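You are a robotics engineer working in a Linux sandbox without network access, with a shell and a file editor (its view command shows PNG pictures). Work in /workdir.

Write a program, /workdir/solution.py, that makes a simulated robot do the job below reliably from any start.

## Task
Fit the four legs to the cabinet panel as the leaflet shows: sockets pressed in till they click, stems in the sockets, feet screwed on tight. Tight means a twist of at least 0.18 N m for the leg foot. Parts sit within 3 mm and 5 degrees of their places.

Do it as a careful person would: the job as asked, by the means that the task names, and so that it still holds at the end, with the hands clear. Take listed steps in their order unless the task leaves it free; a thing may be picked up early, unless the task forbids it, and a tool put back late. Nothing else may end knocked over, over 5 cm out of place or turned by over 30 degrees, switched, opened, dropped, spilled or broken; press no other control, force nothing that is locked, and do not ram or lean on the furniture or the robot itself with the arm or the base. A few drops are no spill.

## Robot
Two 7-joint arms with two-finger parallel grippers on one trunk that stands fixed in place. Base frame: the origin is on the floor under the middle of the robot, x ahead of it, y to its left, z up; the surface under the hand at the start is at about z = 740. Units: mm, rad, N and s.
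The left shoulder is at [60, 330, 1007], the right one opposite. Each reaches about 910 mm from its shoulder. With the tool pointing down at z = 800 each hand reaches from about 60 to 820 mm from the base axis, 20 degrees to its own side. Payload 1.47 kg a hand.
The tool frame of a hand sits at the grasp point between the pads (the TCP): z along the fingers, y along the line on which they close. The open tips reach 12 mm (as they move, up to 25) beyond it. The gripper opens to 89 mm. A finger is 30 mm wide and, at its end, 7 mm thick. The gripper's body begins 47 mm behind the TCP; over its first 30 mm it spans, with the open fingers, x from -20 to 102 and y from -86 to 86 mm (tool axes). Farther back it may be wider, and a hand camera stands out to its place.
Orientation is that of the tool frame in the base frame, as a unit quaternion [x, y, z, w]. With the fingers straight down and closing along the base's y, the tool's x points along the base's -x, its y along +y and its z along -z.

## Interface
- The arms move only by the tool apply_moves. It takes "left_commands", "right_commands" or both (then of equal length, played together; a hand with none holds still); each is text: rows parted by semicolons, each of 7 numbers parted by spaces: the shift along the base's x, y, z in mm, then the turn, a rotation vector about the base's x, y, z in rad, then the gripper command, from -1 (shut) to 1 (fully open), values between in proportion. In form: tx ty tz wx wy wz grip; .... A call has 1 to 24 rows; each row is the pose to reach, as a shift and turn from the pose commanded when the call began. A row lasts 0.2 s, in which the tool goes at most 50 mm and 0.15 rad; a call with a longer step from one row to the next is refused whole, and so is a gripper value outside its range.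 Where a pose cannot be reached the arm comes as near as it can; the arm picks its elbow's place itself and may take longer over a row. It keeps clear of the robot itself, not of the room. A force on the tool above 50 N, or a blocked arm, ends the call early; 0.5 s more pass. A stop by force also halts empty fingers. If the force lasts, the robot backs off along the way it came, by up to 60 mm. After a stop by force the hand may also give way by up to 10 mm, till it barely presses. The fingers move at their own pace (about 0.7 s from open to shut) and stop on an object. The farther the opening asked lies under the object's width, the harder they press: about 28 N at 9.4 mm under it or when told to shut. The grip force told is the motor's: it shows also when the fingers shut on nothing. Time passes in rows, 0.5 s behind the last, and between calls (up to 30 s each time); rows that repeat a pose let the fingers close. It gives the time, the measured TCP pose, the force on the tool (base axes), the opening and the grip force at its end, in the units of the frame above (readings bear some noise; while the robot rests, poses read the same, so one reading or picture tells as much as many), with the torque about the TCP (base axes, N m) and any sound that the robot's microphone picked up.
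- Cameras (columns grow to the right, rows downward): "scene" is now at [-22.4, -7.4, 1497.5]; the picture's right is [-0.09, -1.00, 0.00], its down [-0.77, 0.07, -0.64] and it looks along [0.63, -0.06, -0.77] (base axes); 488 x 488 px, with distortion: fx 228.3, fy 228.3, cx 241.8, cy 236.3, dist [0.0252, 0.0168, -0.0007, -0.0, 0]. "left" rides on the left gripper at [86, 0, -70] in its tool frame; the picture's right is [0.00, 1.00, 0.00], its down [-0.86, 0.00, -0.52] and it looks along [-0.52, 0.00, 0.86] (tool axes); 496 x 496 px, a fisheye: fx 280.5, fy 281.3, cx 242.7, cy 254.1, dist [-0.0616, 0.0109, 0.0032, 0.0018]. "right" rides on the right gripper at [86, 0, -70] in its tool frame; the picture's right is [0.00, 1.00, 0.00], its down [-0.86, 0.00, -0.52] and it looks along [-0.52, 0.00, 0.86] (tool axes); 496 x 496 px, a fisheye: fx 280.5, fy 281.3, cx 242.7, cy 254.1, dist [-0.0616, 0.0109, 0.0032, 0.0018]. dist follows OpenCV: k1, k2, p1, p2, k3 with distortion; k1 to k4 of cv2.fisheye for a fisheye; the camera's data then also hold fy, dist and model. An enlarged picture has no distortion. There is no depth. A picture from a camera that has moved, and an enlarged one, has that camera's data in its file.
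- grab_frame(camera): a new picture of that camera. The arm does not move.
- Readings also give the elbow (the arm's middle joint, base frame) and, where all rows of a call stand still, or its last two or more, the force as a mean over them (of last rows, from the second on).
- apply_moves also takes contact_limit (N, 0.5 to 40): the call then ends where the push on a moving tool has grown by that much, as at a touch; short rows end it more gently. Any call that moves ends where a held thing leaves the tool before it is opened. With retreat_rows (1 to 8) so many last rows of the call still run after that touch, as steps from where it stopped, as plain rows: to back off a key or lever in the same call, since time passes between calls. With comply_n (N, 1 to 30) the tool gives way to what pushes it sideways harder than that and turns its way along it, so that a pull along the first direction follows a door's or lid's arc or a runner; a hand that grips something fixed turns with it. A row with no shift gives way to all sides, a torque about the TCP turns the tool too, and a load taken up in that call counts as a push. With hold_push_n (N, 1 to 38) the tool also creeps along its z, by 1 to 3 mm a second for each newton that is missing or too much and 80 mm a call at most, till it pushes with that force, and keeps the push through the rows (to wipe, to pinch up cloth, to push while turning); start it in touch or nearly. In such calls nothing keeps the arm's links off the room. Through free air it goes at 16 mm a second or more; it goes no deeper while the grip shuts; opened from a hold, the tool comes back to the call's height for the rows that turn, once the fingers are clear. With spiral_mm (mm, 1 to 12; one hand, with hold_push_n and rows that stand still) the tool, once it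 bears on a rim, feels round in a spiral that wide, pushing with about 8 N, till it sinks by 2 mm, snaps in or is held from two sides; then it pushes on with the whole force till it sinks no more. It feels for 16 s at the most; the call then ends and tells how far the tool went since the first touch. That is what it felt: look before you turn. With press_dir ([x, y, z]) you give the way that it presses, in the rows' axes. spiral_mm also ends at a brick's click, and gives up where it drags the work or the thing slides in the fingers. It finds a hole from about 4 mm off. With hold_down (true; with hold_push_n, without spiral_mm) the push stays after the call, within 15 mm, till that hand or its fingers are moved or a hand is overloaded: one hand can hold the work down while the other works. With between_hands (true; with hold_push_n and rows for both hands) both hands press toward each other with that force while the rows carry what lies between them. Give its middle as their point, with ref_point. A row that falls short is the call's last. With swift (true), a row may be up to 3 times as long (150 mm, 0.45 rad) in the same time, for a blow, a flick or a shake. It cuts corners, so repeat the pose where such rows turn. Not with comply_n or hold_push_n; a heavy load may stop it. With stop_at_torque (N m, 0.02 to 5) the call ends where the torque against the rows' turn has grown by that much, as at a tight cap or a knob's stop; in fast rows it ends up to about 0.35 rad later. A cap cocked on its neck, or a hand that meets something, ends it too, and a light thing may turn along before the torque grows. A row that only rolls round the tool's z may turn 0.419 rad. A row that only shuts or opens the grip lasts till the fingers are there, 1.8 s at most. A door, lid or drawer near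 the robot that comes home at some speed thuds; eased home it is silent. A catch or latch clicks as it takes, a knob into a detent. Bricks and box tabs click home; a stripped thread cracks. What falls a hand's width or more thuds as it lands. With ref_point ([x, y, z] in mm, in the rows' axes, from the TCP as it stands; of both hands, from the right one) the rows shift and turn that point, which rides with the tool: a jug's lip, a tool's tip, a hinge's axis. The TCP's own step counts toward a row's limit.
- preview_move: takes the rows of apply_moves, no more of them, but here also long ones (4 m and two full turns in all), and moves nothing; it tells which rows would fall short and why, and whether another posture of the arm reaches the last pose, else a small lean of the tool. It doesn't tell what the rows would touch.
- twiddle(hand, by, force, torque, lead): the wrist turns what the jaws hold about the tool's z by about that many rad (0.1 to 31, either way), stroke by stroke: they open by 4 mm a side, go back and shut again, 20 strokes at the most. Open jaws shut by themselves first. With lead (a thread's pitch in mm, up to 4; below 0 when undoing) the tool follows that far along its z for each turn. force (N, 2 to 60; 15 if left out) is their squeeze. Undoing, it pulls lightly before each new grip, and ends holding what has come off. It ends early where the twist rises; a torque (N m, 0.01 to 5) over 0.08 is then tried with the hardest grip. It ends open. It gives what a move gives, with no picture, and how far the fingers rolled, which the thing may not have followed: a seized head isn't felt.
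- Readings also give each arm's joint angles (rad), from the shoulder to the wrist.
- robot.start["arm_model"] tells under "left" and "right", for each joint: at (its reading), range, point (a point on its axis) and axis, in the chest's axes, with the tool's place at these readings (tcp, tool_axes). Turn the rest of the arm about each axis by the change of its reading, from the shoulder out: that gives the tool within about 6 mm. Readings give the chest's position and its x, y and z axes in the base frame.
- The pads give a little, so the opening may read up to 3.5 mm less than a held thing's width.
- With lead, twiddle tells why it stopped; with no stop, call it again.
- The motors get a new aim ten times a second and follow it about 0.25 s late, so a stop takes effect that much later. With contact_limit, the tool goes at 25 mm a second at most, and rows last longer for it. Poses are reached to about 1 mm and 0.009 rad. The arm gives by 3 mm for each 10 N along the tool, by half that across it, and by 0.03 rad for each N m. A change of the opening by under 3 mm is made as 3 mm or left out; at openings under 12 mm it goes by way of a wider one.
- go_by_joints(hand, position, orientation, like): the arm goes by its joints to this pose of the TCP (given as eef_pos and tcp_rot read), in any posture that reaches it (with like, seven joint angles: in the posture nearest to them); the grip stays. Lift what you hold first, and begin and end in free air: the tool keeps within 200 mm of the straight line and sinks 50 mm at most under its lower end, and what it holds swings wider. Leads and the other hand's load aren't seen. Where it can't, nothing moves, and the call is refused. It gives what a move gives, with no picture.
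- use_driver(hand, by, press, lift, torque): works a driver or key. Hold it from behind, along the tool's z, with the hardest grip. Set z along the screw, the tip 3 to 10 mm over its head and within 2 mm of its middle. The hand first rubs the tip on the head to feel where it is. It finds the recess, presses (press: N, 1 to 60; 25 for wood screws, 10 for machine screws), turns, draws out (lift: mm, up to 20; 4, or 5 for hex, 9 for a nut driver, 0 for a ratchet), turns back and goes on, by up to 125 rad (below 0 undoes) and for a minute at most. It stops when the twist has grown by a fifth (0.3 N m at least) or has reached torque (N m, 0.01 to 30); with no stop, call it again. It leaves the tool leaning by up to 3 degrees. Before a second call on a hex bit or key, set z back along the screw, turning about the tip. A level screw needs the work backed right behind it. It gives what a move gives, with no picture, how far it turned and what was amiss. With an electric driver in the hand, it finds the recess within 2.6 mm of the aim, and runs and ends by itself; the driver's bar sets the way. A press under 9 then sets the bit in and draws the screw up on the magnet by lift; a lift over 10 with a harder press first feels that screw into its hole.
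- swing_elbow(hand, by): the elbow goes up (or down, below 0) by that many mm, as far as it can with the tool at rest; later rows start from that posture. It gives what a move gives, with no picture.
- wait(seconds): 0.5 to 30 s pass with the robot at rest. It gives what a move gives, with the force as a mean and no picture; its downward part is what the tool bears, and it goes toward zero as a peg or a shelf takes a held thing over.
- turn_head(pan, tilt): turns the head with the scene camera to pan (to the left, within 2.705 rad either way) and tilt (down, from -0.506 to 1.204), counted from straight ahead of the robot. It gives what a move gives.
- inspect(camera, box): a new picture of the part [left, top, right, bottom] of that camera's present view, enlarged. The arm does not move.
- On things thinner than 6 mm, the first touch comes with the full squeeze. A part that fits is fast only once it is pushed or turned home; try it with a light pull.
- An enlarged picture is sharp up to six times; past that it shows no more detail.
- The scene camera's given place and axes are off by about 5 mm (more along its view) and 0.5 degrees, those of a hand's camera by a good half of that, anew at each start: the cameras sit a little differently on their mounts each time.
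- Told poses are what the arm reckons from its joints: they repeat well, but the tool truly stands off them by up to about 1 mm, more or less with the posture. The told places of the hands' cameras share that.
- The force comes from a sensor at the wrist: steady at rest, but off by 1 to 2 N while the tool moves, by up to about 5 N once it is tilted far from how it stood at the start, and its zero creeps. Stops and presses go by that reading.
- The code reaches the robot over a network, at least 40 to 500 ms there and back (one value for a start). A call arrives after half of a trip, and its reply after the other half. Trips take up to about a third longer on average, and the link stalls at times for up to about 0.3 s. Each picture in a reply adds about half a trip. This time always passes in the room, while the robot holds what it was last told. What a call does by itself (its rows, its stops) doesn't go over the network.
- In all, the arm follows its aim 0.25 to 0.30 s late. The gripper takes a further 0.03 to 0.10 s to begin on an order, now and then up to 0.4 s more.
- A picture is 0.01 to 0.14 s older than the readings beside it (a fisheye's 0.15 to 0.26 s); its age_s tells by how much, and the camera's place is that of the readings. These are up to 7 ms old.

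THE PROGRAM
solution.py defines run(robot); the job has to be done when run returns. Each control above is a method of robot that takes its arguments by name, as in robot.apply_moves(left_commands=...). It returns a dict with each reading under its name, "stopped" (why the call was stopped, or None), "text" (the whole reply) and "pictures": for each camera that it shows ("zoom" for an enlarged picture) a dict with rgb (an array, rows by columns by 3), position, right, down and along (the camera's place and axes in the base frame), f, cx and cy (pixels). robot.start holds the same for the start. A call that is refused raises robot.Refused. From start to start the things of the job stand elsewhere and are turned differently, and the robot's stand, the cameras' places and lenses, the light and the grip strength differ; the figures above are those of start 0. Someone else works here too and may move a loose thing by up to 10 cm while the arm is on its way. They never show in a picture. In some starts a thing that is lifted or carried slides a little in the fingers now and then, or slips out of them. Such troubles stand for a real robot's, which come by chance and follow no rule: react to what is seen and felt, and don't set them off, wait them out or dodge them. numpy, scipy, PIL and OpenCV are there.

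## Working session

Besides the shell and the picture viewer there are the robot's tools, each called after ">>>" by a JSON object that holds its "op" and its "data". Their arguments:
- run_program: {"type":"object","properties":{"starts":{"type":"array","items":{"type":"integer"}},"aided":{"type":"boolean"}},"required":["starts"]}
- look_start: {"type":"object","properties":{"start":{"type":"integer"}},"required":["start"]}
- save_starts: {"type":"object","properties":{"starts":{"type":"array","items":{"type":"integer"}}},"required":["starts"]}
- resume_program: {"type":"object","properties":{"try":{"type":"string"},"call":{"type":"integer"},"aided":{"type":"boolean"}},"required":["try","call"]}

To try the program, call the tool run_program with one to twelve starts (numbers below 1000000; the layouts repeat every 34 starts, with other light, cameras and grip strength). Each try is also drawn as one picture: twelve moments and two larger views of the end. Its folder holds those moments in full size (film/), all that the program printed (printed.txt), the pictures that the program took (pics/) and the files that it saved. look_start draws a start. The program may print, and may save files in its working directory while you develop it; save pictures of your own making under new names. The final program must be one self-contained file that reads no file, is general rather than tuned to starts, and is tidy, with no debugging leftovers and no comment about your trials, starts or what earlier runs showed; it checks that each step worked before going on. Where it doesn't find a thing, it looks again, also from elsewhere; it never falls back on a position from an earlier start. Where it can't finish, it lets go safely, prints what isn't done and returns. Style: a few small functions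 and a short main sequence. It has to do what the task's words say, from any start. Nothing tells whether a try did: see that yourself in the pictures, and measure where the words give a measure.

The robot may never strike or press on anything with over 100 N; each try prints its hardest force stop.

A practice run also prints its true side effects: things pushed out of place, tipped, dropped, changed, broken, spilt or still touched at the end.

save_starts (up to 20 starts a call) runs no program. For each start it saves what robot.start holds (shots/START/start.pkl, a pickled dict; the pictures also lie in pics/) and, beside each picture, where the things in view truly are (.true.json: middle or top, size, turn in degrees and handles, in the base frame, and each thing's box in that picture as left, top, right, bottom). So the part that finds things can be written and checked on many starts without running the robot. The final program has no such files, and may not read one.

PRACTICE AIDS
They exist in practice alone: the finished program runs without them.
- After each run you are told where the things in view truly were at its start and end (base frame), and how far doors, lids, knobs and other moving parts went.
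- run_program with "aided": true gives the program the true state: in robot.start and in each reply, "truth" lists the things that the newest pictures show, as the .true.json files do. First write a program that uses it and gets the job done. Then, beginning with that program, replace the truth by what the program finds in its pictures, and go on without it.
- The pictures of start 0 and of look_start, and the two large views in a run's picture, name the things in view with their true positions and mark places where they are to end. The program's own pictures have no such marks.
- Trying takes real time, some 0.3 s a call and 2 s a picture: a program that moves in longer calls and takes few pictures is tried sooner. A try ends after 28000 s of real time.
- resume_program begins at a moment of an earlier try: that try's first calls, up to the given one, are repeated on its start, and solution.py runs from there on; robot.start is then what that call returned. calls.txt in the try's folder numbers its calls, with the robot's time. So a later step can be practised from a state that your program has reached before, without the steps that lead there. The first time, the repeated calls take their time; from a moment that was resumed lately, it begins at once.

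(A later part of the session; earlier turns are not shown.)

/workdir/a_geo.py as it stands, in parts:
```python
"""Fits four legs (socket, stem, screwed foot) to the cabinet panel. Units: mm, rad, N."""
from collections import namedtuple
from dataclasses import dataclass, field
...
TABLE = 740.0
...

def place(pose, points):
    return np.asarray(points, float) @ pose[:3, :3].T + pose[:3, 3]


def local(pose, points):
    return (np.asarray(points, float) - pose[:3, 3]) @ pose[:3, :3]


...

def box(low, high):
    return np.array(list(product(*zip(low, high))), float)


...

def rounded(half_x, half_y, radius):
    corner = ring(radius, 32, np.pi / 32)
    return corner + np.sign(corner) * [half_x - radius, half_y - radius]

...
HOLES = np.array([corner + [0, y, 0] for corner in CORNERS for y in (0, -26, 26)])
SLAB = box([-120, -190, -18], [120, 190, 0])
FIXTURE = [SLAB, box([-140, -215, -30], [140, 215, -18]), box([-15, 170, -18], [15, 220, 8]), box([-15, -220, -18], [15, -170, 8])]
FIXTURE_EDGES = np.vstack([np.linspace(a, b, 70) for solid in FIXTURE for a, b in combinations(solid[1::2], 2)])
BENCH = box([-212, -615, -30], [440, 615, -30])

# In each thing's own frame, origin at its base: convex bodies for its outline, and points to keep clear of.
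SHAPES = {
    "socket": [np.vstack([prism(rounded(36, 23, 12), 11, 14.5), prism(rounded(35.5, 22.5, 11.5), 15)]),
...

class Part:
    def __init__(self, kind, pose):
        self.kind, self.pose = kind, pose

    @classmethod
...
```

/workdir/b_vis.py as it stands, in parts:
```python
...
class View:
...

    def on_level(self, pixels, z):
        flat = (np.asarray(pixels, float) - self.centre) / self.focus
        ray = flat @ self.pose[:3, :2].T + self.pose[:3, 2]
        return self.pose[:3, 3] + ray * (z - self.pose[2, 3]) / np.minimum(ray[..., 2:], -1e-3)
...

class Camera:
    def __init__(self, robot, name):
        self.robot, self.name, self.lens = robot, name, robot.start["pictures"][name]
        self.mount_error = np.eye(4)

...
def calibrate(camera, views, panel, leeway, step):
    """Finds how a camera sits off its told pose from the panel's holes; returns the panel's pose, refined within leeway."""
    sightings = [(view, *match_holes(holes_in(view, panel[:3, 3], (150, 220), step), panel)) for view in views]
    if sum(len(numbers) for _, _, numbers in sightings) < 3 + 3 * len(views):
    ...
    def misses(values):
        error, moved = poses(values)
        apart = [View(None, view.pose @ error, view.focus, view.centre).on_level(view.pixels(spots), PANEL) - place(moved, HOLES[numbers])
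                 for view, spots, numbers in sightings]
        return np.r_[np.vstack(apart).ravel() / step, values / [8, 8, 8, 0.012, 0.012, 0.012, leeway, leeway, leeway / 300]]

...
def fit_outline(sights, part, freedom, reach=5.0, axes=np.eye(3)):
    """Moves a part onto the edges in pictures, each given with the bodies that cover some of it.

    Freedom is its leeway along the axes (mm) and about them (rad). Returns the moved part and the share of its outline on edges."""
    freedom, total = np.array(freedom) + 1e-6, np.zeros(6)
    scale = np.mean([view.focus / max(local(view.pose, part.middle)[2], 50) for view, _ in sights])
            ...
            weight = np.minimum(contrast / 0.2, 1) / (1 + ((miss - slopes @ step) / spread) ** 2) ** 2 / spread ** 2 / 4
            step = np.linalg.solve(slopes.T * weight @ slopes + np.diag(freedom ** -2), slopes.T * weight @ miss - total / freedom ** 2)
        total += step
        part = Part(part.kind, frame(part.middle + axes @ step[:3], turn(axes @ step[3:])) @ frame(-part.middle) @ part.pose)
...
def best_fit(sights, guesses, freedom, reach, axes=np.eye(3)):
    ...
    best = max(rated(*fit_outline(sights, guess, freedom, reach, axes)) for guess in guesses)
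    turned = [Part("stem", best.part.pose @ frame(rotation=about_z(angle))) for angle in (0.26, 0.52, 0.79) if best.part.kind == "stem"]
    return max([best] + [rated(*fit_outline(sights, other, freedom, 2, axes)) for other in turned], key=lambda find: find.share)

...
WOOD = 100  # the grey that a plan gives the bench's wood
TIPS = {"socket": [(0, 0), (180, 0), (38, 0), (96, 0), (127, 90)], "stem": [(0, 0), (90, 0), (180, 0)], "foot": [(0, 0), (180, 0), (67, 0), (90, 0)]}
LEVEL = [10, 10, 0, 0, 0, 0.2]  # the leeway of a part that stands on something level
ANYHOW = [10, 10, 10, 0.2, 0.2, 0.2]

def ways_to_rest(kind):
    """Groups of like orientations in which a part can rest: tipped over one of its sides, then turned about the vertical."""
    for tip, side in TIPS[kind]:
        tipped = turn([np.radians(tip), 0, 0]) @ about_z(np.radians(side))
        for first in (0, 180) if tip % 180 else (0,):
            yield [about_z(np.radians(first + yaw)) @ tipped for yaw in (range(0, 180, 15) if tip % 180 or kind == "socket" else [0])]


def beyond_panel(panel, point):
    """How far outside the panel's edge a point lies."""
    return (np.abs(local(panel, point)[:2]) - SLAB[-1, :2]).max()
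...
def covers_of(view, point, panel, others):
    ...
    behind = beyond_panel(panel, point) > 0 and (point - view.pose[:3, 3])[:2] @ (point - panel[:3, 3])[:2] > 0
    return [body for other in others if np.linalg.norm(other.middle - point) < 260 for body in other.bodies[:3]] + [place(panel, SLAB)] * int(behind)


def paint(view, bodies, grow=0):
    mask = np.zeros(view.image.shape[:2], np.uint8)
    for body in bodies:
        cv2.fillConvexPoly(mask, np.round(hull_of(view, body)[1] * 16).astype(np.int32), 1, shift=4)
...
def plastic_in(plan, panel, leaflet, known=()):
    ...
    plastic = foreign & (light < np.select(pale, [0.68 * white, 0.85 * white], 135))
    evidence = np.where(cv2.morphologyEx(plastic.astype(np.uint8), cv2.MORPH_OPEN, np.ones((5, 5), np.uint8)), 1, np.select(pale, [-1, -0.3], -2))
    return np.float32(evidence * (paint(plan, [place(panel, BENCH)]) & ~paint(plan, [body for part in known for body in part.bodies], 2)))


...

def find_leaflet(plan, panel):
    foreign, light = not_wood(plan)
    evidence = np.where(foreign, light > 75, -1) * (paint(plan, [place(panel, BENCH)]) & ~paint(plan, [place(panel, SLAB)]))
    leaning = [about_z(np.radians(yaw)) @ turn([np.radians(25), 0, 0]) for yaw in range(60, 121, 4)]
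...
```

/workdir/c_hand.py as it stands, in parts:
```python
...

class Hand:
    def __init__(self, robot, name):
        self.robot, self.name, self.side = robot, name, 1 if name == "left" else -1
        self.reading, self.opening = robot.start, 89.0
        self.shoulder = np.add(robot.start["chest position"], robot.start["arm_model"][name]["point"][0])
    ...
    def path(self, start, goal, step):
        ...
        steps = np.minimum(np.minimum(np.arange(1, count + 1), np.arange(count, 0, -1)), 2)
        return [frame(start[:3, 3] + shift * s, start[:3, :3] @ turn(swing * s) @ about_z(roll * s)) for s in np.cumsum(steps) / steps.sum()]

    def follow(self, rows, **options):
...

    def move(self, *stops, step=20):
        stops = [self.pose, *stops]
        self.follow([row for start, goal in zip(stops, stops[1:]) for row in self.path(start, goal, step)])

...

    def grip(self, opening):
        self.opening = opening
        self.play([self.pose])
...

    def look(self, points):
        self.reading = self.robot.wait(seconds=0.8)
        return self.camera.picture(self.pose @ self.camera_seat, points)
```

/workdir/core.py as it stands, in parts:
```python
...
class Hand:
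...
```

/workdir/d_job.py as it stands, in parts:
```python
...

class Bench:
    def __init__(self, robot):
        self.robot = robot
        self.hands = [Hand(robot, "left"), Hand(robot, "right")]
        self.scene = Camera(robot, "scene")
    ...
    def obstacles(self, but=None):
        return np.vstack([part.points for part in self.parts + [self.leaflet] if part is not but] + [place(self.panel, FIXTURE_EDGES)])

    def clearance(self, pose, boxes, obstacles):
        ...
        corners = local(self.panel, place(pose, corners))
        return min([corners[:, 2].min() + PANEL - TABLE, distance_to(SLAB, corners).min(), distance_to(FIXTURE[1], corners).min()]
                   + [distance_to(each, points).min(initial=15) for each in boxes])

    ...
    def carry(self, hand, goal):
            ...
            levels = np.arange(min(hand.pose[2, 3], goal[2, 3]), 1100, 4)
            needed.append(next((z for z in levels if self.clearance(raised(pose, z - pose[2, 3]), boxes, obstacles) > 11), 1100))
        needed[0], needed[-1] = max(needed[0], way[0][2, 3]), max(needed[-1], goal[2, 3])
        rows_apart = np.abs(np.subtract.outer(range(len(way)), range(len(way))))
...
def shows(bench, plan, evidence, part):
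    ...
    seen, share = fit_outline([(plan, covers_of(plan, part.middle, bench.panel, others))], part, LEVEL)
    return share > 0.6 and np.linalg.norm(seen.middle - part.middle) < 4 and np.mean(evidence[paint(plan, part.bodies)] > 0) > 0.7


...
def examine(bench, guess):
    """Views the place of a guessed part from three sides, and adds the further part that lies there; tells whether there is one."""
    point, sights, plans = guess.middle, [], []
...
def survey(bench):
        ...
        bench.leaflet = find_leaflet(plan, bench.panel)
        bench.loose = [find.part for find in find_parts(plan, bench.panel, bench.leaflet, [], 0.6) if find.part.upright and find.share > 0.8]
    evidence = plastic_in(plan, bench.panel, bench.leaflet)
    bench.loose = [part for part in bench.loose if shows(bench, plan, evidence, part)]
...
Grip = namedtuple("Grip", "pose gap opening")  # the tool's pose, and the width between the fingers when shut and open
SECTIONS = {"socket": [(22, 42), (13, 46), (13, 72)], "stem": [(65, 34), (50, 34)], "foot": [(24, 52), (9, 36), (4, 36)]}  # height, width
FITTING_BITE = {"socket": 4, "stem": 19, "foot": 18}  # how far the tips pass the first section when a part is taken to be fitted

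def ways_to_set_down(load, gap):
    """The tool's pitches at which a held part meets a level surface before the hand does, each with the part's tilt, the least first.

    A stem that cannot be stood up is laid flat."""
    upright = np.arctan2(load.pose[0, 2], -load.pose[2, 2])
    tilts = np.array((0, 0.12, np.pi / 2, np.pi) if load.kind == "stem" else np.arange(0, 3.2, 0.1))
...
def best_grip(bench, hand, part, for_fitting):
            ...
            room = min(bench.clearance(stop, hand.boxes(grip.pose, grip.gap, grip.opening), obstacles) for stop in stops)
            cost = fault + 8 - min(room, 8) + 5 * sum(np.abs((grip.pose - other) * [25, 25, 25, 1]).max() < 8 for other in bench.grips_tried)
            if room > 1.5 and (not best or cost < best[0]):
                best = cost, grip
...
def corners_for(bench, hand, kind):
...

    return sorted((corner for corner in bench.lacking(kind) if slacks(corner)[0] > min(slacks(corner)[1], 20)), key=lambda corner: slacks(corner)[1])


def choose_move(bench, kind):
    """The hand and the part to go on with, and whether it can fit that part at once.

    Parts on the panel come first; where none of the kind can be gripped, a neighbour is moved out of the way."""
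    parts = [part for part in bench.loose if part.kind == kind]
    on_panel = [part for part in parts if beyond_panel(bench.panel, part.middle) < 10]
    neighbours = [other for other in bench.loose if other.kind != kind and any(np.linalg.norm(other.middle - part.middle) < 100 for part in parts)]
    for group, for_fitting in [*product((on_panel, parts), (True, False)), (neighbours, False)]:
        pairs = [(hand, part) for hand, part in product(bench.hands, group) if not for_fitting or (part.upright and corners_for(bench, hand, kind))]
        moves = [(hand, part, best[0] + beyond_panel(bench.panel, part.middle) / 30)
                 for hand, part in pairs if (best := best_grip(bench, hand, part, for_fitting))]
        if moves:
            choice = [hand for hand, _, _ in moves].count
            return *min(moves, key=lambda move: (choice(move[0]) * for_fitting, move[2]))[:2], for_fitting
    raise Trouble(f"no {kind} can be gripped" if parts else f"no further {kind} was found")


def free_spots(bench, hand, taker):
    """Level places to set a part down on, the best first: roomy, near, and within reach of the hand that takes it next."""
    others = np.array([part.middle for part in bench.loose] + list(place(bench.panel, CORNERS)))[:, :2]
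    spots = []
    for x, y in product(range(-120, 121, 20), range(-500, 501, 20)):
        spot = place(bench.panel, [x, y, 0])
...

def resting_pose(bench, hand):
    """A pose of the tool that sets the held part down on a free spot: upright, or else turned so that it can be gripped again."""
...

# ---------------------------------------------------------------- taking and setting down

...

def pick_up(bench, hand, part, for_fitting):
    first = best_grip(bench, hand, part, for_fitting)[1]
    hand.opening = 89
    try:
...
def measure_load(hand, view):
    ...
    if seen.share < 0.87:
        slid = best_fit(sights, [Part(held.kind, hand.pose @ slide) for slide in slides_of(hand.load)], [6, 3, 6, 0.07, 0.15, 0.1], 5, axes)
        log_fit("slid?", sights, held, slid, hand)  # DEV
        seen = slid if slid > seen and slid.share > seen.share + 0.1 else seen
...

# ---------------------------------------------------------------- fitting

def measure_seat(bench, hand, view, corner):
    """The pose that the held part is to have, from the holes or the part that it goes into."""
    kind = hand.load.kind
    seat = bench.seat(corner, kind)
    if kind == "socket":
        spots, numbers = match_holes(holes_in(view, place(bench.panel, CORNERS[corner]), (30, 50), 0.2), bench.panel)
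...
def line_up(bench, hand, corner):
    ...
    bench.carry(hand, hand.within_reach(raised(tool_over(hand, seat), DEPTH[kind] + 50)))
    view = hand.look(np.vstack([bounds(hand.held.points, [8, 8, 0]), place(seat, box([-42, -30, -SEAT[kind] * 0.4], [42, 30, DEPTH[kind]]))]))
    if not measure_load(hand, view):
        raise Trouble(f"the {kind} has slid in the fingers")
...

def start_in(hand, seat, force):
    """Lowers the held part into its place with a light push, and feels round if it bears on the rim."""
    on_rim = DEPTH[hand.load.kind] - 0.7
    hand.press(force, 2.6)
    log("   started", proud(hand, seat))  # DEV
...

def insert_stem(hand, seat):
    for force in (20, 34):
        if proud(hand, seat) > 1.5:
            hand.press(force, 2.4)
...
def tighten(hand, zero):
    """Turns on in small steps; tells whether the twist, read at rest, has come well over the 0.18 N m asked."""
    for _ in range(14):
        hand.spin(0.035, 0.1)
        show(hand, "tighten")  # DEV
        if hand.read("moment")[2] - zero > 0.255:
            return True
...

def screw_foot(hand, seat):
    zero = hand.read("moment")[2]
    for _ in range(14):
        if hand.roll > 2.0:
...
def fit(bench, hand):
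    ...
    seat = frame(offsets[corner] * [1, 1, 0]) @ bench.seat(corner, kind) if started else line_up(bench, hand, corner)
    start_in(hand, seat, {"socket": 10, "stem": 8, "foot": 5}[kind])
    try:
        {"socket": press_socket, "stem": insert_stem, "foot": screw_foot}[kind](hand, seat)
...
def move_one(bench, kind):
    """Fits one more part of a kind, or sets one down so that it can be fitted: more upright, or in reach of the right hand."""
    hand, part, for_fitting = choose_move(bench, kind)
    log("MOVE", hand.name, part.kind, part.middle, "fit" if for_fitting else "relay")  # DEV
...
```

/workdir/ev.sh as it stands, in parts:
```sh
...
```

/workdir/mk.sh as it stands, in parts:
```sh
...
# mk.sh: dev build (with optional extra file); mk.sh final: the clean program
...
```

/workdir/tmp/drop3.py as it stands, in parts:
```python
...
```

```bash
cd /workdir && grep calibrate runs/024*/log.txt | grep scene | cut -c1-200; grep -B6 -A6 'TROUBLE' runs/024_start46/log.txt | cut -c1-270; echo; grep -B6 -A12 'TROUBLE the place' runs/024_start47/log.txt | cut -c1-230; ./ev.sh 024 48 49; ls runs/024_start47/pics | head -40 | tr '\n' ' '
```

```text
runs/024_start46/log.txt:[43 60s] calibrate scene [12] [ 1.   4.4 -5. ] [-0.1 -0.   0.1] [615.5 -50.1 770. ] rms 0.05
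runs/024_start47/log.txt:[42 67s] calibrate scene [9] [-1.8 -0.5 10.4] [-0.2  0.3 -0.4] [615.8   0.7 770. ] rms 0.11
runs/024_start48/log.txt:[43 70s] calibrate scene [12] [ 2.2 -0.9 -0.1] [ 0.1  0.4 -0.9] [614.3  50.9 770. ] rms 0.04
runs/024_start49/log.txt:[43 81s] calibrate scene [12] [0.1 1.1 3.8] [-0.1  0.2  0.1] [614.9 150.5 770. ] rms 0.05
[91 160s]    proud -1.06
[95 164s]    home? 7 socket [690.3  89.7 777.2] moved [ 0.1 -0.2 -0.3] tilt 0.0 share 0.99 score 23.4 err [ 0.3 -0.3 -0.8] true tilt 0
[95 164s] MOVE left socket [670.4 293.3 757.5] fit
[98 168s]    loose 8 socket [671.5 293.3 757.5] moved [ 1.2 -0.  -0. ] tilt 0.0 share 0.93 score 19.0 err [ 0.5 -0.7  0.5] true tilt 0
[98 168s]    grip lean 0 slope 0 pitch -0 roll -0.1 gap 42/64 slack 111 tips at [-0. -0. 18.]
[100 173s]   . play 7 {'contact_limit': 8} l [671.4, 292.1, 794.2] ypr [-177.     0.2   -0.1] roll -0.10 F [0.0, -0.4, -0.3] M [0.07, 0.0, -0.02] gap 63.6 0.1 ['stopped in row 7 (left hand): the force on the tool changed by as much as was asked']
[100 173s] TROUBLE the left hand was stopped: stopped in row 7 (left hand): the force on the tool changed by as much as was asked; the commanded pose now lies on the row's line, as far along as the tool got
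[107 180s] SURVEY 9 loose 9 all 11 | unknown: [('soc', [707.0, 248.0, 757.0], 0)]
[123 203s] EXAMINE 10 socket [707.1 247.1 757.2] moved [ 0.7 -0.1 -0.3] tilt 0.4 share 0.94 score 7416 err [ 0.1 -0.9  0.2] true tilt 0
[123 203s] MOVE left socket [707.1 247.1 757.2] fit
[128 224s]    loose 11 socket [707.4 247.  757.2] moved [ 0.3 -0.1 -0. ] tilt 0.0 share 0.98 score 21.0 err [ 0.4 -1.   0.2] true tilt 0
[128 224s]    grip lean 0 slope 0 pitch -0 roll -0.2 gap 42/64 slack 71 tips at [-0.  0. 18.]
[130 229s]   . play 7 {'contact_limit': 8} l [707.8, 246.3, 781.2] ypr [-176.6   -0.     0.1] roll -0.19 F [-0.1, -0.2, -0.2] M [0.04, -0.03, 0.0] gap 63.6 0.0 

[51 90s]    grip lean 0 slope 0 pitch -0 roll -1.1 gap 42/64 slack 70 tips at [ 0. -0. 18.]
[53 96s]   . play 7 {'contact_limit': 8} l [712.7, 291.4, 782.1] ypr [-120.    -0.3    0.1] roll -1.07 F [-0.1, 0.0, 0.0] M [0.0, -0.01, 0.0] gap 64.0 0.1 
[55 99s]   . gripped l [712.8, 290.0, 781.0] ypr [-120.     0.4    0.1] roll -1.08 F [-0.3, 0.0, 0.0] M [0.01, -0.05, 0.0] gap 38.4 27.9 
[58 105s]    held 3 socket [692.1 140.3 836.8] moved [ 1.4 -0.8 -0.4] tilt 0.5 share 0.49 score 2.8 err [ 2.1 -0.7  7.8] true tilt 0
[58 105s]   ! slid? 4 socket [690.1 141.1 829. ] moved [-0.6  0.  -8.2] tilt 1.1 share 1.00 score 15.1 err [0.1 0.1 0. ] true tilt 0
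[58 105s]    holes [] [0. 0. 0.]
[58 105s] TROUBLE the place for the socket was not seen
[61 114s]    held 5 socket [615.7  60.3 842.6] moved [-0.4 -0.5  0.1] tilt 0.9 share 1.00 score 17.5 err [-0.3  0.3  0.6] true tilt 0
[62 120s]   . play 24 {'contact_limit': 2.5} l [616.2, 60.1, 825.9] ypr [164.9   0.2   0.1] roll -0.28 F [-0.4, 0.0, -0.1] M [0.0, -0.05, 0.0] gap 38.4 27.6 
[63 122s]   . play 17 {'contact_limit': 2.5} l [616.5, 60.3, 819.2] ypr [164.9   0.3   0.2] roll -0.29 F [-0.3, 0.4, 0.2] M [-0.08, -0.07, 0.0] gap 38.4 28.0 ['stopped in row 6 (left hand): the force on the tool changed by as much
[63 122s]    lowered to -0.02
[70 130s] SURVEY 6 loose 12 all 12 | unknown: 
[70 130s] MOVE left socket [615.8  60.  787.5] fit
[74 138s]    loose 7 socket [616.   60.7 787.5] moved [ 0.2  0.7 -0. ] tilt 0.0 share 0.98 score 19.7 err [-0.   0.7  0.5] true tilt 0
[74 138s]    grip lean 0 slope 0 pitch -0 roll -0.2 gap 42/64 slack 104 tips at [-0.  0. 18.]
[76 143s]   . play 7 {'contact_limit': 8} l [615.8, 61.0, 811.5] ypr [165.2   0.    0. ] roll -0.20 F [-0.5, 0.1, 0.2] M [-0.04, -0.08, 0.0] gap 63.6 0.1 
[78 146s]   . gripped l [616.9, 60.2, 812.1] ypr [165.2   0.1  -0. ] roll -0.20 F [-0.5, 0.1, 0.1] M [-0.01, -0.07, 0.0] gap 38.4 27.9 
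[81 151s]    held 8 socket [690.4 140.9 837.9] moved [ 0.3 -0.2  0.4] tilt 0.0 share 1.00 score 16.5 err [ 0.4 -0.1 -0.1] true tilt 0
[81 151s]    holes [2 1 0] [-0.8 -0.3  0. ]
== runs/024_start48 0 drops; [550 1200s] END 1062 s real fitted 12
[136 274s] TROUBLE the grip missed the socket
[234 479s]   ! slid? 27 stem [539.9 -88.8 883.8] moved [  0.7   0.5 -11. ] tilt 7.2 share 0.71 score 6.1 err [ -0.1   0.2 -11.2] true tilt 0
== runs/024_start49 0 drops; [529 1272s] END 1121 s real fitted 12
[434 1043s] TROUBLE the grip missed the foot
000_left.json 000_left.png 000_right.json 000_right.png 000_scene.json 000_scene.png 005_scene.json 005_scene.png 006_zoom.json 006_zoom.png 007_zoom.json 007_zoom.png 008_zoom.json 008_zoom.png 009_zoom.json 009_zoom.png 010_zoom.json 010_zoom.png 012_scene.json 012_scene.png 013_zoom.json 013_zoom.png 014_zoom.json 014_zoom.png 015_zoom.json 015_zoom.png 020_zoom.json 020_zoom.png 024_zoom.json 024_zoom.png 028_zoom.json 028_zoom.png 032_zoom.json 032_zoom.png 039_zoom.json 039_zoom.png 044_zoom.json 044_zoom.png 048_zoom.json 048_zoom.png 
```

```bash
cd /workdir && python3 tmp/v4.py 024_start47:4 024_start47:8 && python3 -c "
from PIL import Image
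im=Image.open('tmp/m.png').crop((0,0,660,330)).resize((1100,550)); im.save('tmp/m.png')"
```

```text
(no output)
```

View /workdir/tmp/m.png

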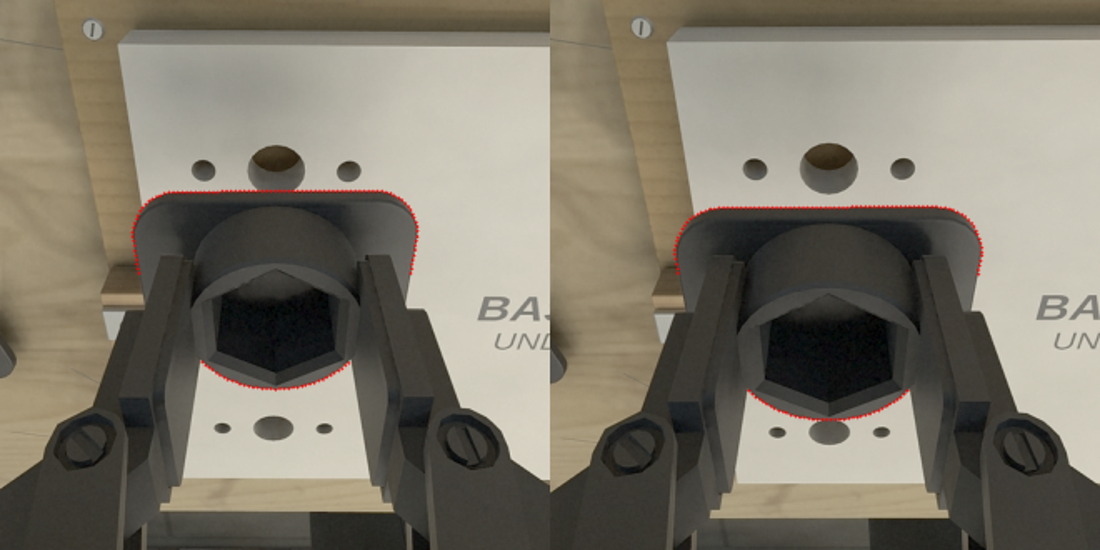

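```bash
cd /workdir && cat > tmp/e1.py <<'EOF'
exec(open('tmp/ed.py').read())
f='a_geo.py'
sub(f, '"""Fits four legs (socket, stem, screwed foot) to the cabinet panel. Units: mm, rad, N."""\n', '''"""Fits four legs to the cabinet panel: first the sockets, then the stems, then the screwed feet.

The panel's holes give its pose and calibrate the cameras. Parts are found by laying their outlines on the
edges in pictures; each is measured again before it is gripped, in the fingers, and once it is fitted.
Whenever a step has not worked, the hands are freed and the bench is surveyed anew.
Units are mm, rad, N and N m; a pose is a 4 x 4 matrix, in the base frame unless told otherwise.
"""
''')
sub(f, '''def place(pose, points):
''', '''def place(pose, points):
    """Takes points out of a pose's own frame."""
''')
sub(f, '''def local(pose, points):
''', '''def local(pose, points):
    """Takes points into a pose's own frame."""
''')
sub(f, '''def box(low, high):
''', '''def box(low, high):
    """The corners of a box."""
''')
sub(f, '''def rounded(half_x, half_y, radius):
''', '''def rounded(half_x, half_y, radius):
    """The outline of a rectangle with round corners."""
''')
sub(f, '''SLAB = box([-120, -190, -18], [120, 190, 0])
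FIXTURE = [SLAB, box([-140, -215, -30], [140, 215, -18]), box([-15, 170, -18], [15, 220, 8]), box([-15, -220, -18], [15, -170, 8])]
FIXTURE_EDGES = np.vstack([np.linspace(a, b, 70) for solid in FIXTURE for a, b in combinations(solid[1::2], 2)])
''', '''SLAB = box([-120, -190, -18], [120, 190, 0])
BOARD = box([-140, -215, -30], [140, 215, -18])
CLAMPS = [box([-15, 170, -18], [15, 220, 8]), box([-15, -220, -18], [15, -170, 8])]
FIXTURE_EDGES = np.vstack([np.linspace(a, b, 70) for solid in [SLAB, BOARD, *CLAMPS] for a, b in combinations(solid[1::2], 2)])
''')
sub(f, "# In each thing's own frame, origin at its base: convex bodies for its outline, and points to keep clear of.\n", "# In each thing's own frame, origin at its base: convex bodies for its outline, the rims of its ends, points to keep clear of.\n")
sub(f, '''class Part:
''', '''class Part:
    """A thing of one of the SHAPES at a pose."""

''')
f='b_vis.py'
sub(f, '''    def on_level(self, pixels, z):
''', '''    def on_level(self, pixels, z):
        """The points at height z that show at these pixels."""
''')
sub(f, '''class Camera:
''', '''class Camera:
    """One of the robot's cameras, with how it truly sits off its told pose."""

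''')
sub(f, '''    sightings = [(view, *match_holes''', '''    sightings = [(view, *match_holes''')
sub(f, '''        apart = [View(None, view.pose @ error, view.focus, view.centre).on_level(view.pixels(spots), PANEL) - place(moved, HOLES[numbers])
                 for view, spots, numbers in sightings]
''', '''        apart = [View(None, view.pose @ error, view.focus, view.centre).on_level(view.pixels(spots), PANEL)
                 - place(moved, HOLES[numbers]) for view, spots, numbers in sightings]
''')
sub(f, '''    """Moves a part onto the edges in pictures, each given with the bodies that cover some of it.

    Freedom is its leeway along the axes (mm) and about them (rad). Returns the moved part and the share of its outline on edges."""
''', '''    """Moves a part onto the edges in sights: pictures, each with the bodies that cover some of it.

    Freedom is its leeway along the axes and about them. Returns the moved part and the share of its outline on edges.
    """
''')
sub(f, '''            step = np.linalg.solve(slopes.T * weight @ slopes + np.diag(freedom ** -2), slopes.T * weight @ miss - total / freedom ** 2)
''', '''            weighted = slopes.T * weight
            step = np.linalg.solve(weighted @ slopes + np.diag(freedom ** -2), weighted @ miss - total / freedom ** 2)
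''')
sub(f, '''    turned = [Part("stem", best.part.pose @ frame(rotation=about_z(angle))) for angle in (0.26, 0.52, 0.79) if best.part.kind == "stem"]
''', '''    if best.part.kind != "stem":
        return best
    turned = [Part("stem", best.part.pose @ frame(rotation=about_z(angle))) for angle in (0.26, 0.52, 0.79)]
''')
sub(f, '''TIPS = {"socket": [(0, 0), (180, 0), (38, 0), (96, 0), (127, 90)], "stem": [(0, 0), (90, 0), (180, 0)], "foot": [(0, 0), (180, 0), (67, 0), (90, 0)]}
''', '''RESTS = {  # how far a part at rest may be tipped, and over which of its sides, in degrees
    "socket": [(0, 0), (180, 0), (38, 0), (96, 0), (127, 90)],
    "stem": [(0, 0), (90, 0), (180, 0)],
    "foot": [(0, 0), (180, 0), (67, 0), (90, 0)],
}
''')
between(f, 'def ways_to_rest', 'def beyond_panel', '''def ways_to_rest(kind):
    """Groups of like orientations in which a part can rest: tipped over one of its sides, then turned about the vertical."""
    for tip, side in RESTS[kind]:
        tipped = turn([np.radians(tip), 0, 0]) @ about_z(np.radians(side))
        yaws = range(0, 180, 15) if tip % 180 or kind == "socket" else [0]
        for first in (0, 180) if tip % 180 else (0,):
            yield [about_z(np.radians(first + yaw)) @ tipped for yaw in yaws]


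''')
sub(f, '''    return [body for other in others if np.linalg.norm(other.middle - point) < 260 for body in other.bodies[:3]] + [place(panel, SLAB)] * int(behind)
''', '''    near = [body for other in others if np.linalg.norm(other.middle - point) < 260 for body in other.bodies[:3]]
    return near + [place(panel, SLAB)] if behind else near
''')
sub(f, '''def paint(view, bodies, grow=0):
''', '''def paint(view, bodies, grow=0):
    """Which pixels of a picture the bodies take."""
''')
sub(f, '''    evidence = np.where(cv2.morphologyEx(plastic.astype(np.uint8), cv2.MORPH_OPEN, np.ones((5, 5), np.uint8)), 1, np.select(pale, [-1, -0.3], -2))
    return np.float32(evidence * (paint(plan, [place(panel, BENCH)]) & ~paint(plan, [body for part in known for body in part.bodies], 2)))
''', '''    solid = cv2.morphologyEx(plastic.astype(np.uint8), cv2.MORPH_OPEN, np.ones((5, 5), np.uint8))
    unexplained = paint(plan, [place(panel, BENCH)]) & ~paint(plan, [body for part in known for body in part.bodies], 2)
    return np.float32(np.where(solid, 1, np.select(pale, [-1, -0.3], -2)) * unexplained)
''')
sub(f, '''def find_leaflet(plan, panel):
''', '''def find_leaflet(plan, panel):
    """The pale sheet that leans back behind the panel."""
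''')
f='c_hand.py'
sub(f, '''class Hand:
''', '''class Hand:
    """One arm: its latest readings, what it can reach, and its moves."""

''')
sub(f, '''    def grip(self, opening):
''', '''    def grip(self, opening):
''')
sub(f, '''    def move(self, *stops, step=20):
''', '''    def move(self, *stops, step=20):
        """Goes straight from stop to stop."""
''')
sub(f, '''    def look(self, points):
''', '''    def look(self, points):
        """An enlarged picture of the points, taken once the hand is at rest."""
''')
f='d_job.py'
sub(f, '''class Bench:
''', '''class Bench:
    """The hands, and where each thing was last seen."""

''')
sub(f, '''        return min([corners[:, 2].min() + PANEL - TABLE, distance_to(SLAB, corners).min(), distance_to(FIXTURE[1], corners).min()]
''', '''        return min([corners[:, 2].min() + PANEL - TABLE] + [distance_to(solid, corners).min() for solid in (SLAB, BOARD)]
''')
sub(f, '''            needed.append(next((z for z in levels if self.clearance(raised(pose, z - pose[2, 3]), boxes, obstacles) > 11), 1100))
''', '''            clear = (z for z in levels if self.clearance(raised(pose, z - pose[2, 3]), boxes, obstacles) > 11)
            needed.append(next(clear, 1100))
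''')
sub(f, '''    return share > 0.6 and np.linalg.norm(seen.middle - part.middle) < 4 and np.mean(evidence[paint(plan, part.bodies)] > 0) > 0.7
''', '''    covered = np.mean(evidence[paint(plan, part.bodies)] > 0)
    return share > 0.6 and covered > 0.7 and np.linalg.norm(seen.middle - part.middle) < 4
''')
sub(f, '''        bench.loose = [find.part for find in find_parts(plan, bench.panel, bench.leaflet, [], 0.6) if find.part.upright and find.share > 0.8]
''', '''        finds = find_parts(plan, bench.panel, bench.leaflet, [], 0.6)
        bench.loose = [find.part for find in finds if find.part.upright and find.share > 0.8]
''')
sub(f, '''SECTIONS = {"socket": [(22, 42), (13, 46), (13, 72)], "stem": [(65, 34), (50, 34)], "foot": [(24, 52), (9, 36), (4, 36)]}  # height, width
''', '''SECTIONS = {  # the heights at which a part can be gripped, with its widths there
    "socket": [(22, 42), (13, 46), (13, 72)],
    "stem": [(65, 34), (50, 34)],
    "foot": [(24, 52), (9, 36), (4, 36)],
}
''')
sub(f, '''    """The tool's pitches at which a held part meets a level surface before the hand does, each with the part's tilt, the least first.

    A stem that cannot be stood up is laid flat."""
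''', '''    """The tool's pitches at which a held part meets a level surface before the hand does, each with the part's tilt.

    The least tilt comes first; a stem that cannot be stood up is laid flat.
    """
''')
sub(f, '''            cost = fault + 8 - min(room, 8) + 5 * sum(np.abs((grip.pose - other) * [25, 25, 25, 1]).max() < 8 for other in bench.grips_tried)
''', '''            repeats = sum(np.abs((grip.pose - other) * [25, 25, 25, 1]).max() < 8 for other in bench.grips_tried)
            cost = fault + 8 - min(room, 8) + 5 * repeats
''')
sub(f, '''    return sorted((corner for corner in bench.lacking(kind) if slacks(corner)[0] > min(slacks(corner)[1], 20)), key=lambda corner: slacks(corner)[1])
''', '''    corners = [corner for corner in bench.lacking(kind) if slacks(corner)[0] > min(slacks(corner)[1], 20)]
    return sorted(corners, key=lambda corner: slacks(corner)[1])
''')
between(f, 'def choose_move', 'def free_spots', '''def choose_move(bench, kind):
    """The hand and the part to go on with, and whether it can fit that part at once.

    Parts on the panel come first; where none of the kind can be gripped, a neighbour is moved out of the way.
    """
    parts = [part for part in bench.loose if part.kind == kind]
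    on_panel = [part for part in parts if beyond_panel(bench.panel, part.middle) < 10]
    neighbours = [other for other in bench.loose
                  if other.kind != kind and any(np.linalg.norm(other.middle - part.middle) < 100 for part in parts)]
    for group, for_fitting in [*product((on_panel, parts), (True, False)), (neighbours, False)]:
        pairs = [(hand, part) for hand, part in product(bench.hands, group)
                 if not for_fitting or (part.upright and corners_for(bench, hand, kind))]
        moves = [(hand, part, best[0] + beyond_panel(bench.panel, part.middle) / 30)
                 for hand, part in pairs if (best := best_grip(bench, hand, part, for_fitting))]
        if moves:
            choices = [hand for hand, _, _ in moves].count
            hand, part, _ = min(moves, key=lambda move: (choices(move[0]) if for_fitting else 0, move[2]))
            return hand, part, for_fitting
    raise Trouble(f"no {kind} can be gripped" if parts else f"no further {kind} was found")


''')
between(f, 'def resting_pose', '# ---------------------------------------------------------------- taking', '''def poses_on(hand, spot, pitch, tilt):
    """The poses in reach that rest the held part on a spot, the easiest on the wrist first; a tilted part must stay in reach."""
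    poses = []
    for yaw in np.arange(24) * np.pi / 12:
        axes = tool_axes(yaw, pitch)
        pose = frame(spot - [*(axes @ hand.load.middle)[:2], (np.vstack(hand.load.bodies) @ axes[2]).min()], axes)
        if hand.reaches(pose) and hand.slack(backed_off(pose)) > 0 and (tilt < 0.3 or hand.reaches(frame(pose[:3, 3], tool_axes(yaw)))):
            poses.append(pose)
    return sorted(poses, key=lambda pose: abs(hand.roll_at(pose)) + abs(hand.roll_at(pose) - hand.roll))


def resting_pose(bench, hand):
    """A pose of the tool that sets the held part down on a free spot: upright, or else turned so that it can be gripped again."""
    kind, obstacles = hand.load.kind, bench.obstacles()
    for least_room, (pitch, tilt) in product((8, 1), ways_to_set_down(hand.load, hand.grasp.gap)):
        takers = [each for each in [hand, *bench.hands] if corners_for(bench, each, kind) and tilt < 0.3]
        for spot in free_spots(bench, hand, (takers + [hand])[0])[:60]:
            for pose in poses_on(hand, spot, pitch, tilt):
                boxes = hand.boxes(pose, hand.grasp.gap, hand.grasp.opening)
                if all(bench.clearance(raised(stop, 8), boxes, obstacles) > least_room for stop in (pose, backed_off(pose))):
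                    return pose
    raise Trouble(f"there is no free spot to set the {kind} down")


''')
sub(f, '''def pick_up(bench, hand, part, for_fitting):
''', '''def pick_up(bench, hand, part, for_fitting):
    """Goes over a part, measures it, grips it, and checks the width between the fingers."""
''')
sub(f, '''    view = hand.look(np.vstack([bounds(hand.held.points, [8, 8, 0]), place(seat, box([-42, -30, -SEAT[kind] * 0.4], [42, 30, DEPTH[kind]]))]))
''', '''    round_seat = place(seat, box([-42, -30, -SEAT[kind] * 0.4], [42, 30, DEPTH[kind]]))
    view = hand.look(np.vstack([bounds(hand.held.points, [8, 8, 0]), round_seat]))
''')
sub(f, '''# ---------------------------------------------------------------- fitting

''', '''# ---------------------------------------------------------------- fitting

STARTING_PUSH = {"socket": 10, "stem": 8, "foot": 5}
TIGHT = 0.255  # the twist for a foot: the 0.18 N m asked, and room for the sensor's error


''')
sub(f, '''def start_in(hand, seat, force):
    """Lowers the held part into its place with a light push, and feels round if it bears on the rim."""
    on_rim = DEPTH[hand.load.kind] - 0.7
''', '''def start_in(hand, seat):
    """Lowers the held part into its place with a light push, and feels round if it bears on the rim."""
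    force, on_rim = STARTING_PUSH[hand.load.kind], DEPTH[hand.load.kind] - 0.7
''')
sub(f, '''    start_in(hand, seat, {"socket": 10, "stem": 8, "foot": 5}[kind])
''', '''    start_in(hand, seat)
''')
sub(f, '''def insert_stem(hand, seat):
''', '''def insert_stem(hand, seat):
    """Pushes the stem to the bottom of its socket."""
''')
sub(f, '''    """Turns on in small steps; tells whether the twist, read at rest, has come well over the 0.18 N m asked."""
''', '''    """Turns on in small steps; tells whether the twist, read at rest, shows the foot to be tight."""
''')
sub(f, '''- zero > 0.255:''', '''- zero > TIGHT:''')
sub(f, '''def screw_foot(hand, seat):
''', '''def screw_foot(hand, seat):
    """Screws the foot down stroke by stroke, under a light push, until it is tight."""
''')
sub(f, '''    """Fits one more part of a kind, or sets one down so that it can be fitted: more upright, or in reach of the right hand."""
''', '''    """Fits one more part of a kind, or sets one down so that it can be fitted: more upright, or in reach of the other hand."""
''')
EOF
python3 tmp/e1.py && ./mk.sh final && awk 'length>130{print FILENAME": "FNR": "length}' solution.py | tr '\n' ';'; python3 -m pyflakes solution.py 2>&1 | head; grep -n 'FIXTURE\b\|TIPS\|log(\|show(\|DEV' solution.py
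```

```text
1379 solution.py
solution.py: 710: 141;solution.py: 807: 135;solution.py: 903: 132;solution.py: 1084: 136;solution.py: 1152: 140;
python3.13: No module named pyflakes
400:def ends_show(sights, part):
417:        return Find(length ** 0.5 * share ** 2 * (1 + ends_show(sights, part)), share, part)
584:        return Find(max(gain, 1) * share ** 2 * (1 + ends_show(sights, part)), share, part)
```

```bash
cd /workdir && for n in 710 807 903 1084 1152; do sed -n ${n}p solution.py; done; cat > tmp/e1.py <<'EOF'
exec(open('tmp/ed.py').read())
f='c_hand.py'
sub(f, '''        return [frame(start[:3, 3] + shift * s, start[:3, :3] @ turn(swing * s) @ about_z(roll * s)) for s in np.cumsum(steps) / steps.sum()]
''', '''        shares = np.cumsum(steps) / steps.sum()
        return [frame(start[:3, 3] + shift * share, start[:3, :3] @ turn(swing * share) @ about_z(roll * share)) for share in shares]
''')
f='d_job.py'
sub(f, '''        return np.vstack([part.points for part in self.parts + [self.leaflet] if part is not but] + [place(self.panel, FIXTURE_EDGES)])
''', '''        things = [part.points for part in self.parts + [self.leaflet] if part is not but]
        return np.vstack(things + [place(self.panel, FIXTURE_EDGES)])
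''')
sub(f, '''"""Views the place of a guessed part from three sides, and adds the further part that lies there; tells whether there is one."""''', '''"""Views the place of a guessed part from three sides and adds the part that lies there; tells whether there is one."""''')
sub(f, '''        if hand.reaches(pose) and hand.slack(backed_off(pose)) > 0 and (tilt < 0.3 or hand.reaches(frame(pose[:3, 3], tool_axes(yaw)))):
''', '''        stays_in_reach = tilt < 0.3 or hand.reaches(frame(pose[:3, 3], tool_axes(yaw)))
        if hand.reaches(pose) and hand.slack(backed_off(pose)) > 0 and stays_in_reach:
''')
sub(f, '''        slid = best_fit(sights, [Part(held.kind, hand.pose @ slide) for slide in slides_of(hand.load)], [6, 3, 6, 0.07, 0.15, 0.1], 5, axes)
''', '''        guesses = [Part(held.kind, hand.pose @ slide) for slide in slides_of(hand.load)]
        slid = best_fit(sights, guesses, [6, 3, 6, 0.07, 0.15, 0.1], 5, axes)
''')
EOF
python3 tmp/e1.py && ./mk.sh final && awk 'length>132{print FILENAME": "FNR": "length}' solution.py; sed -i '/blind/d' tmp/drop3.py; ./mk.sh tmp/drop3.py; tail -2 solution.py
```

```text
        return [frame(start[:3, 3] + shift * s, start[:3, :3] @ turn(swing * s) @ about_z(roll * s)) for s in np.cumsum(steps) / steps.sum()]
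        return np.vstack([part.points for part in self.parts + [self.leaflet] if part is not but] + [place(self.panel, FIXTURE_EDGES)])
    """Views the place of a guessed part from three sides, and adds the further part that lies there; tells whether there is one."""
        if hand.reaches(pose) and hand.slack(backed_off(pose)) > 0 and (tilt < 0.3 or hand.reaches(frame(pose[:3, 3], tool_axes(yaw)))):
        slid = best_fit(sights, [Part(held.kind, hand.pose @ slide) for slide in slides_of(hand.load)], [6, 3, 6, 0.07, 0.15, 0.1], 5, axes)
1383 solution.py
solution.py: 711: 133
1482 solution.py
Hand.follow = follow
DEV['drop']={'socket':2,'stem':2,'foot':2}; DEV['chance']=0.4; DEV['seed']=3
```

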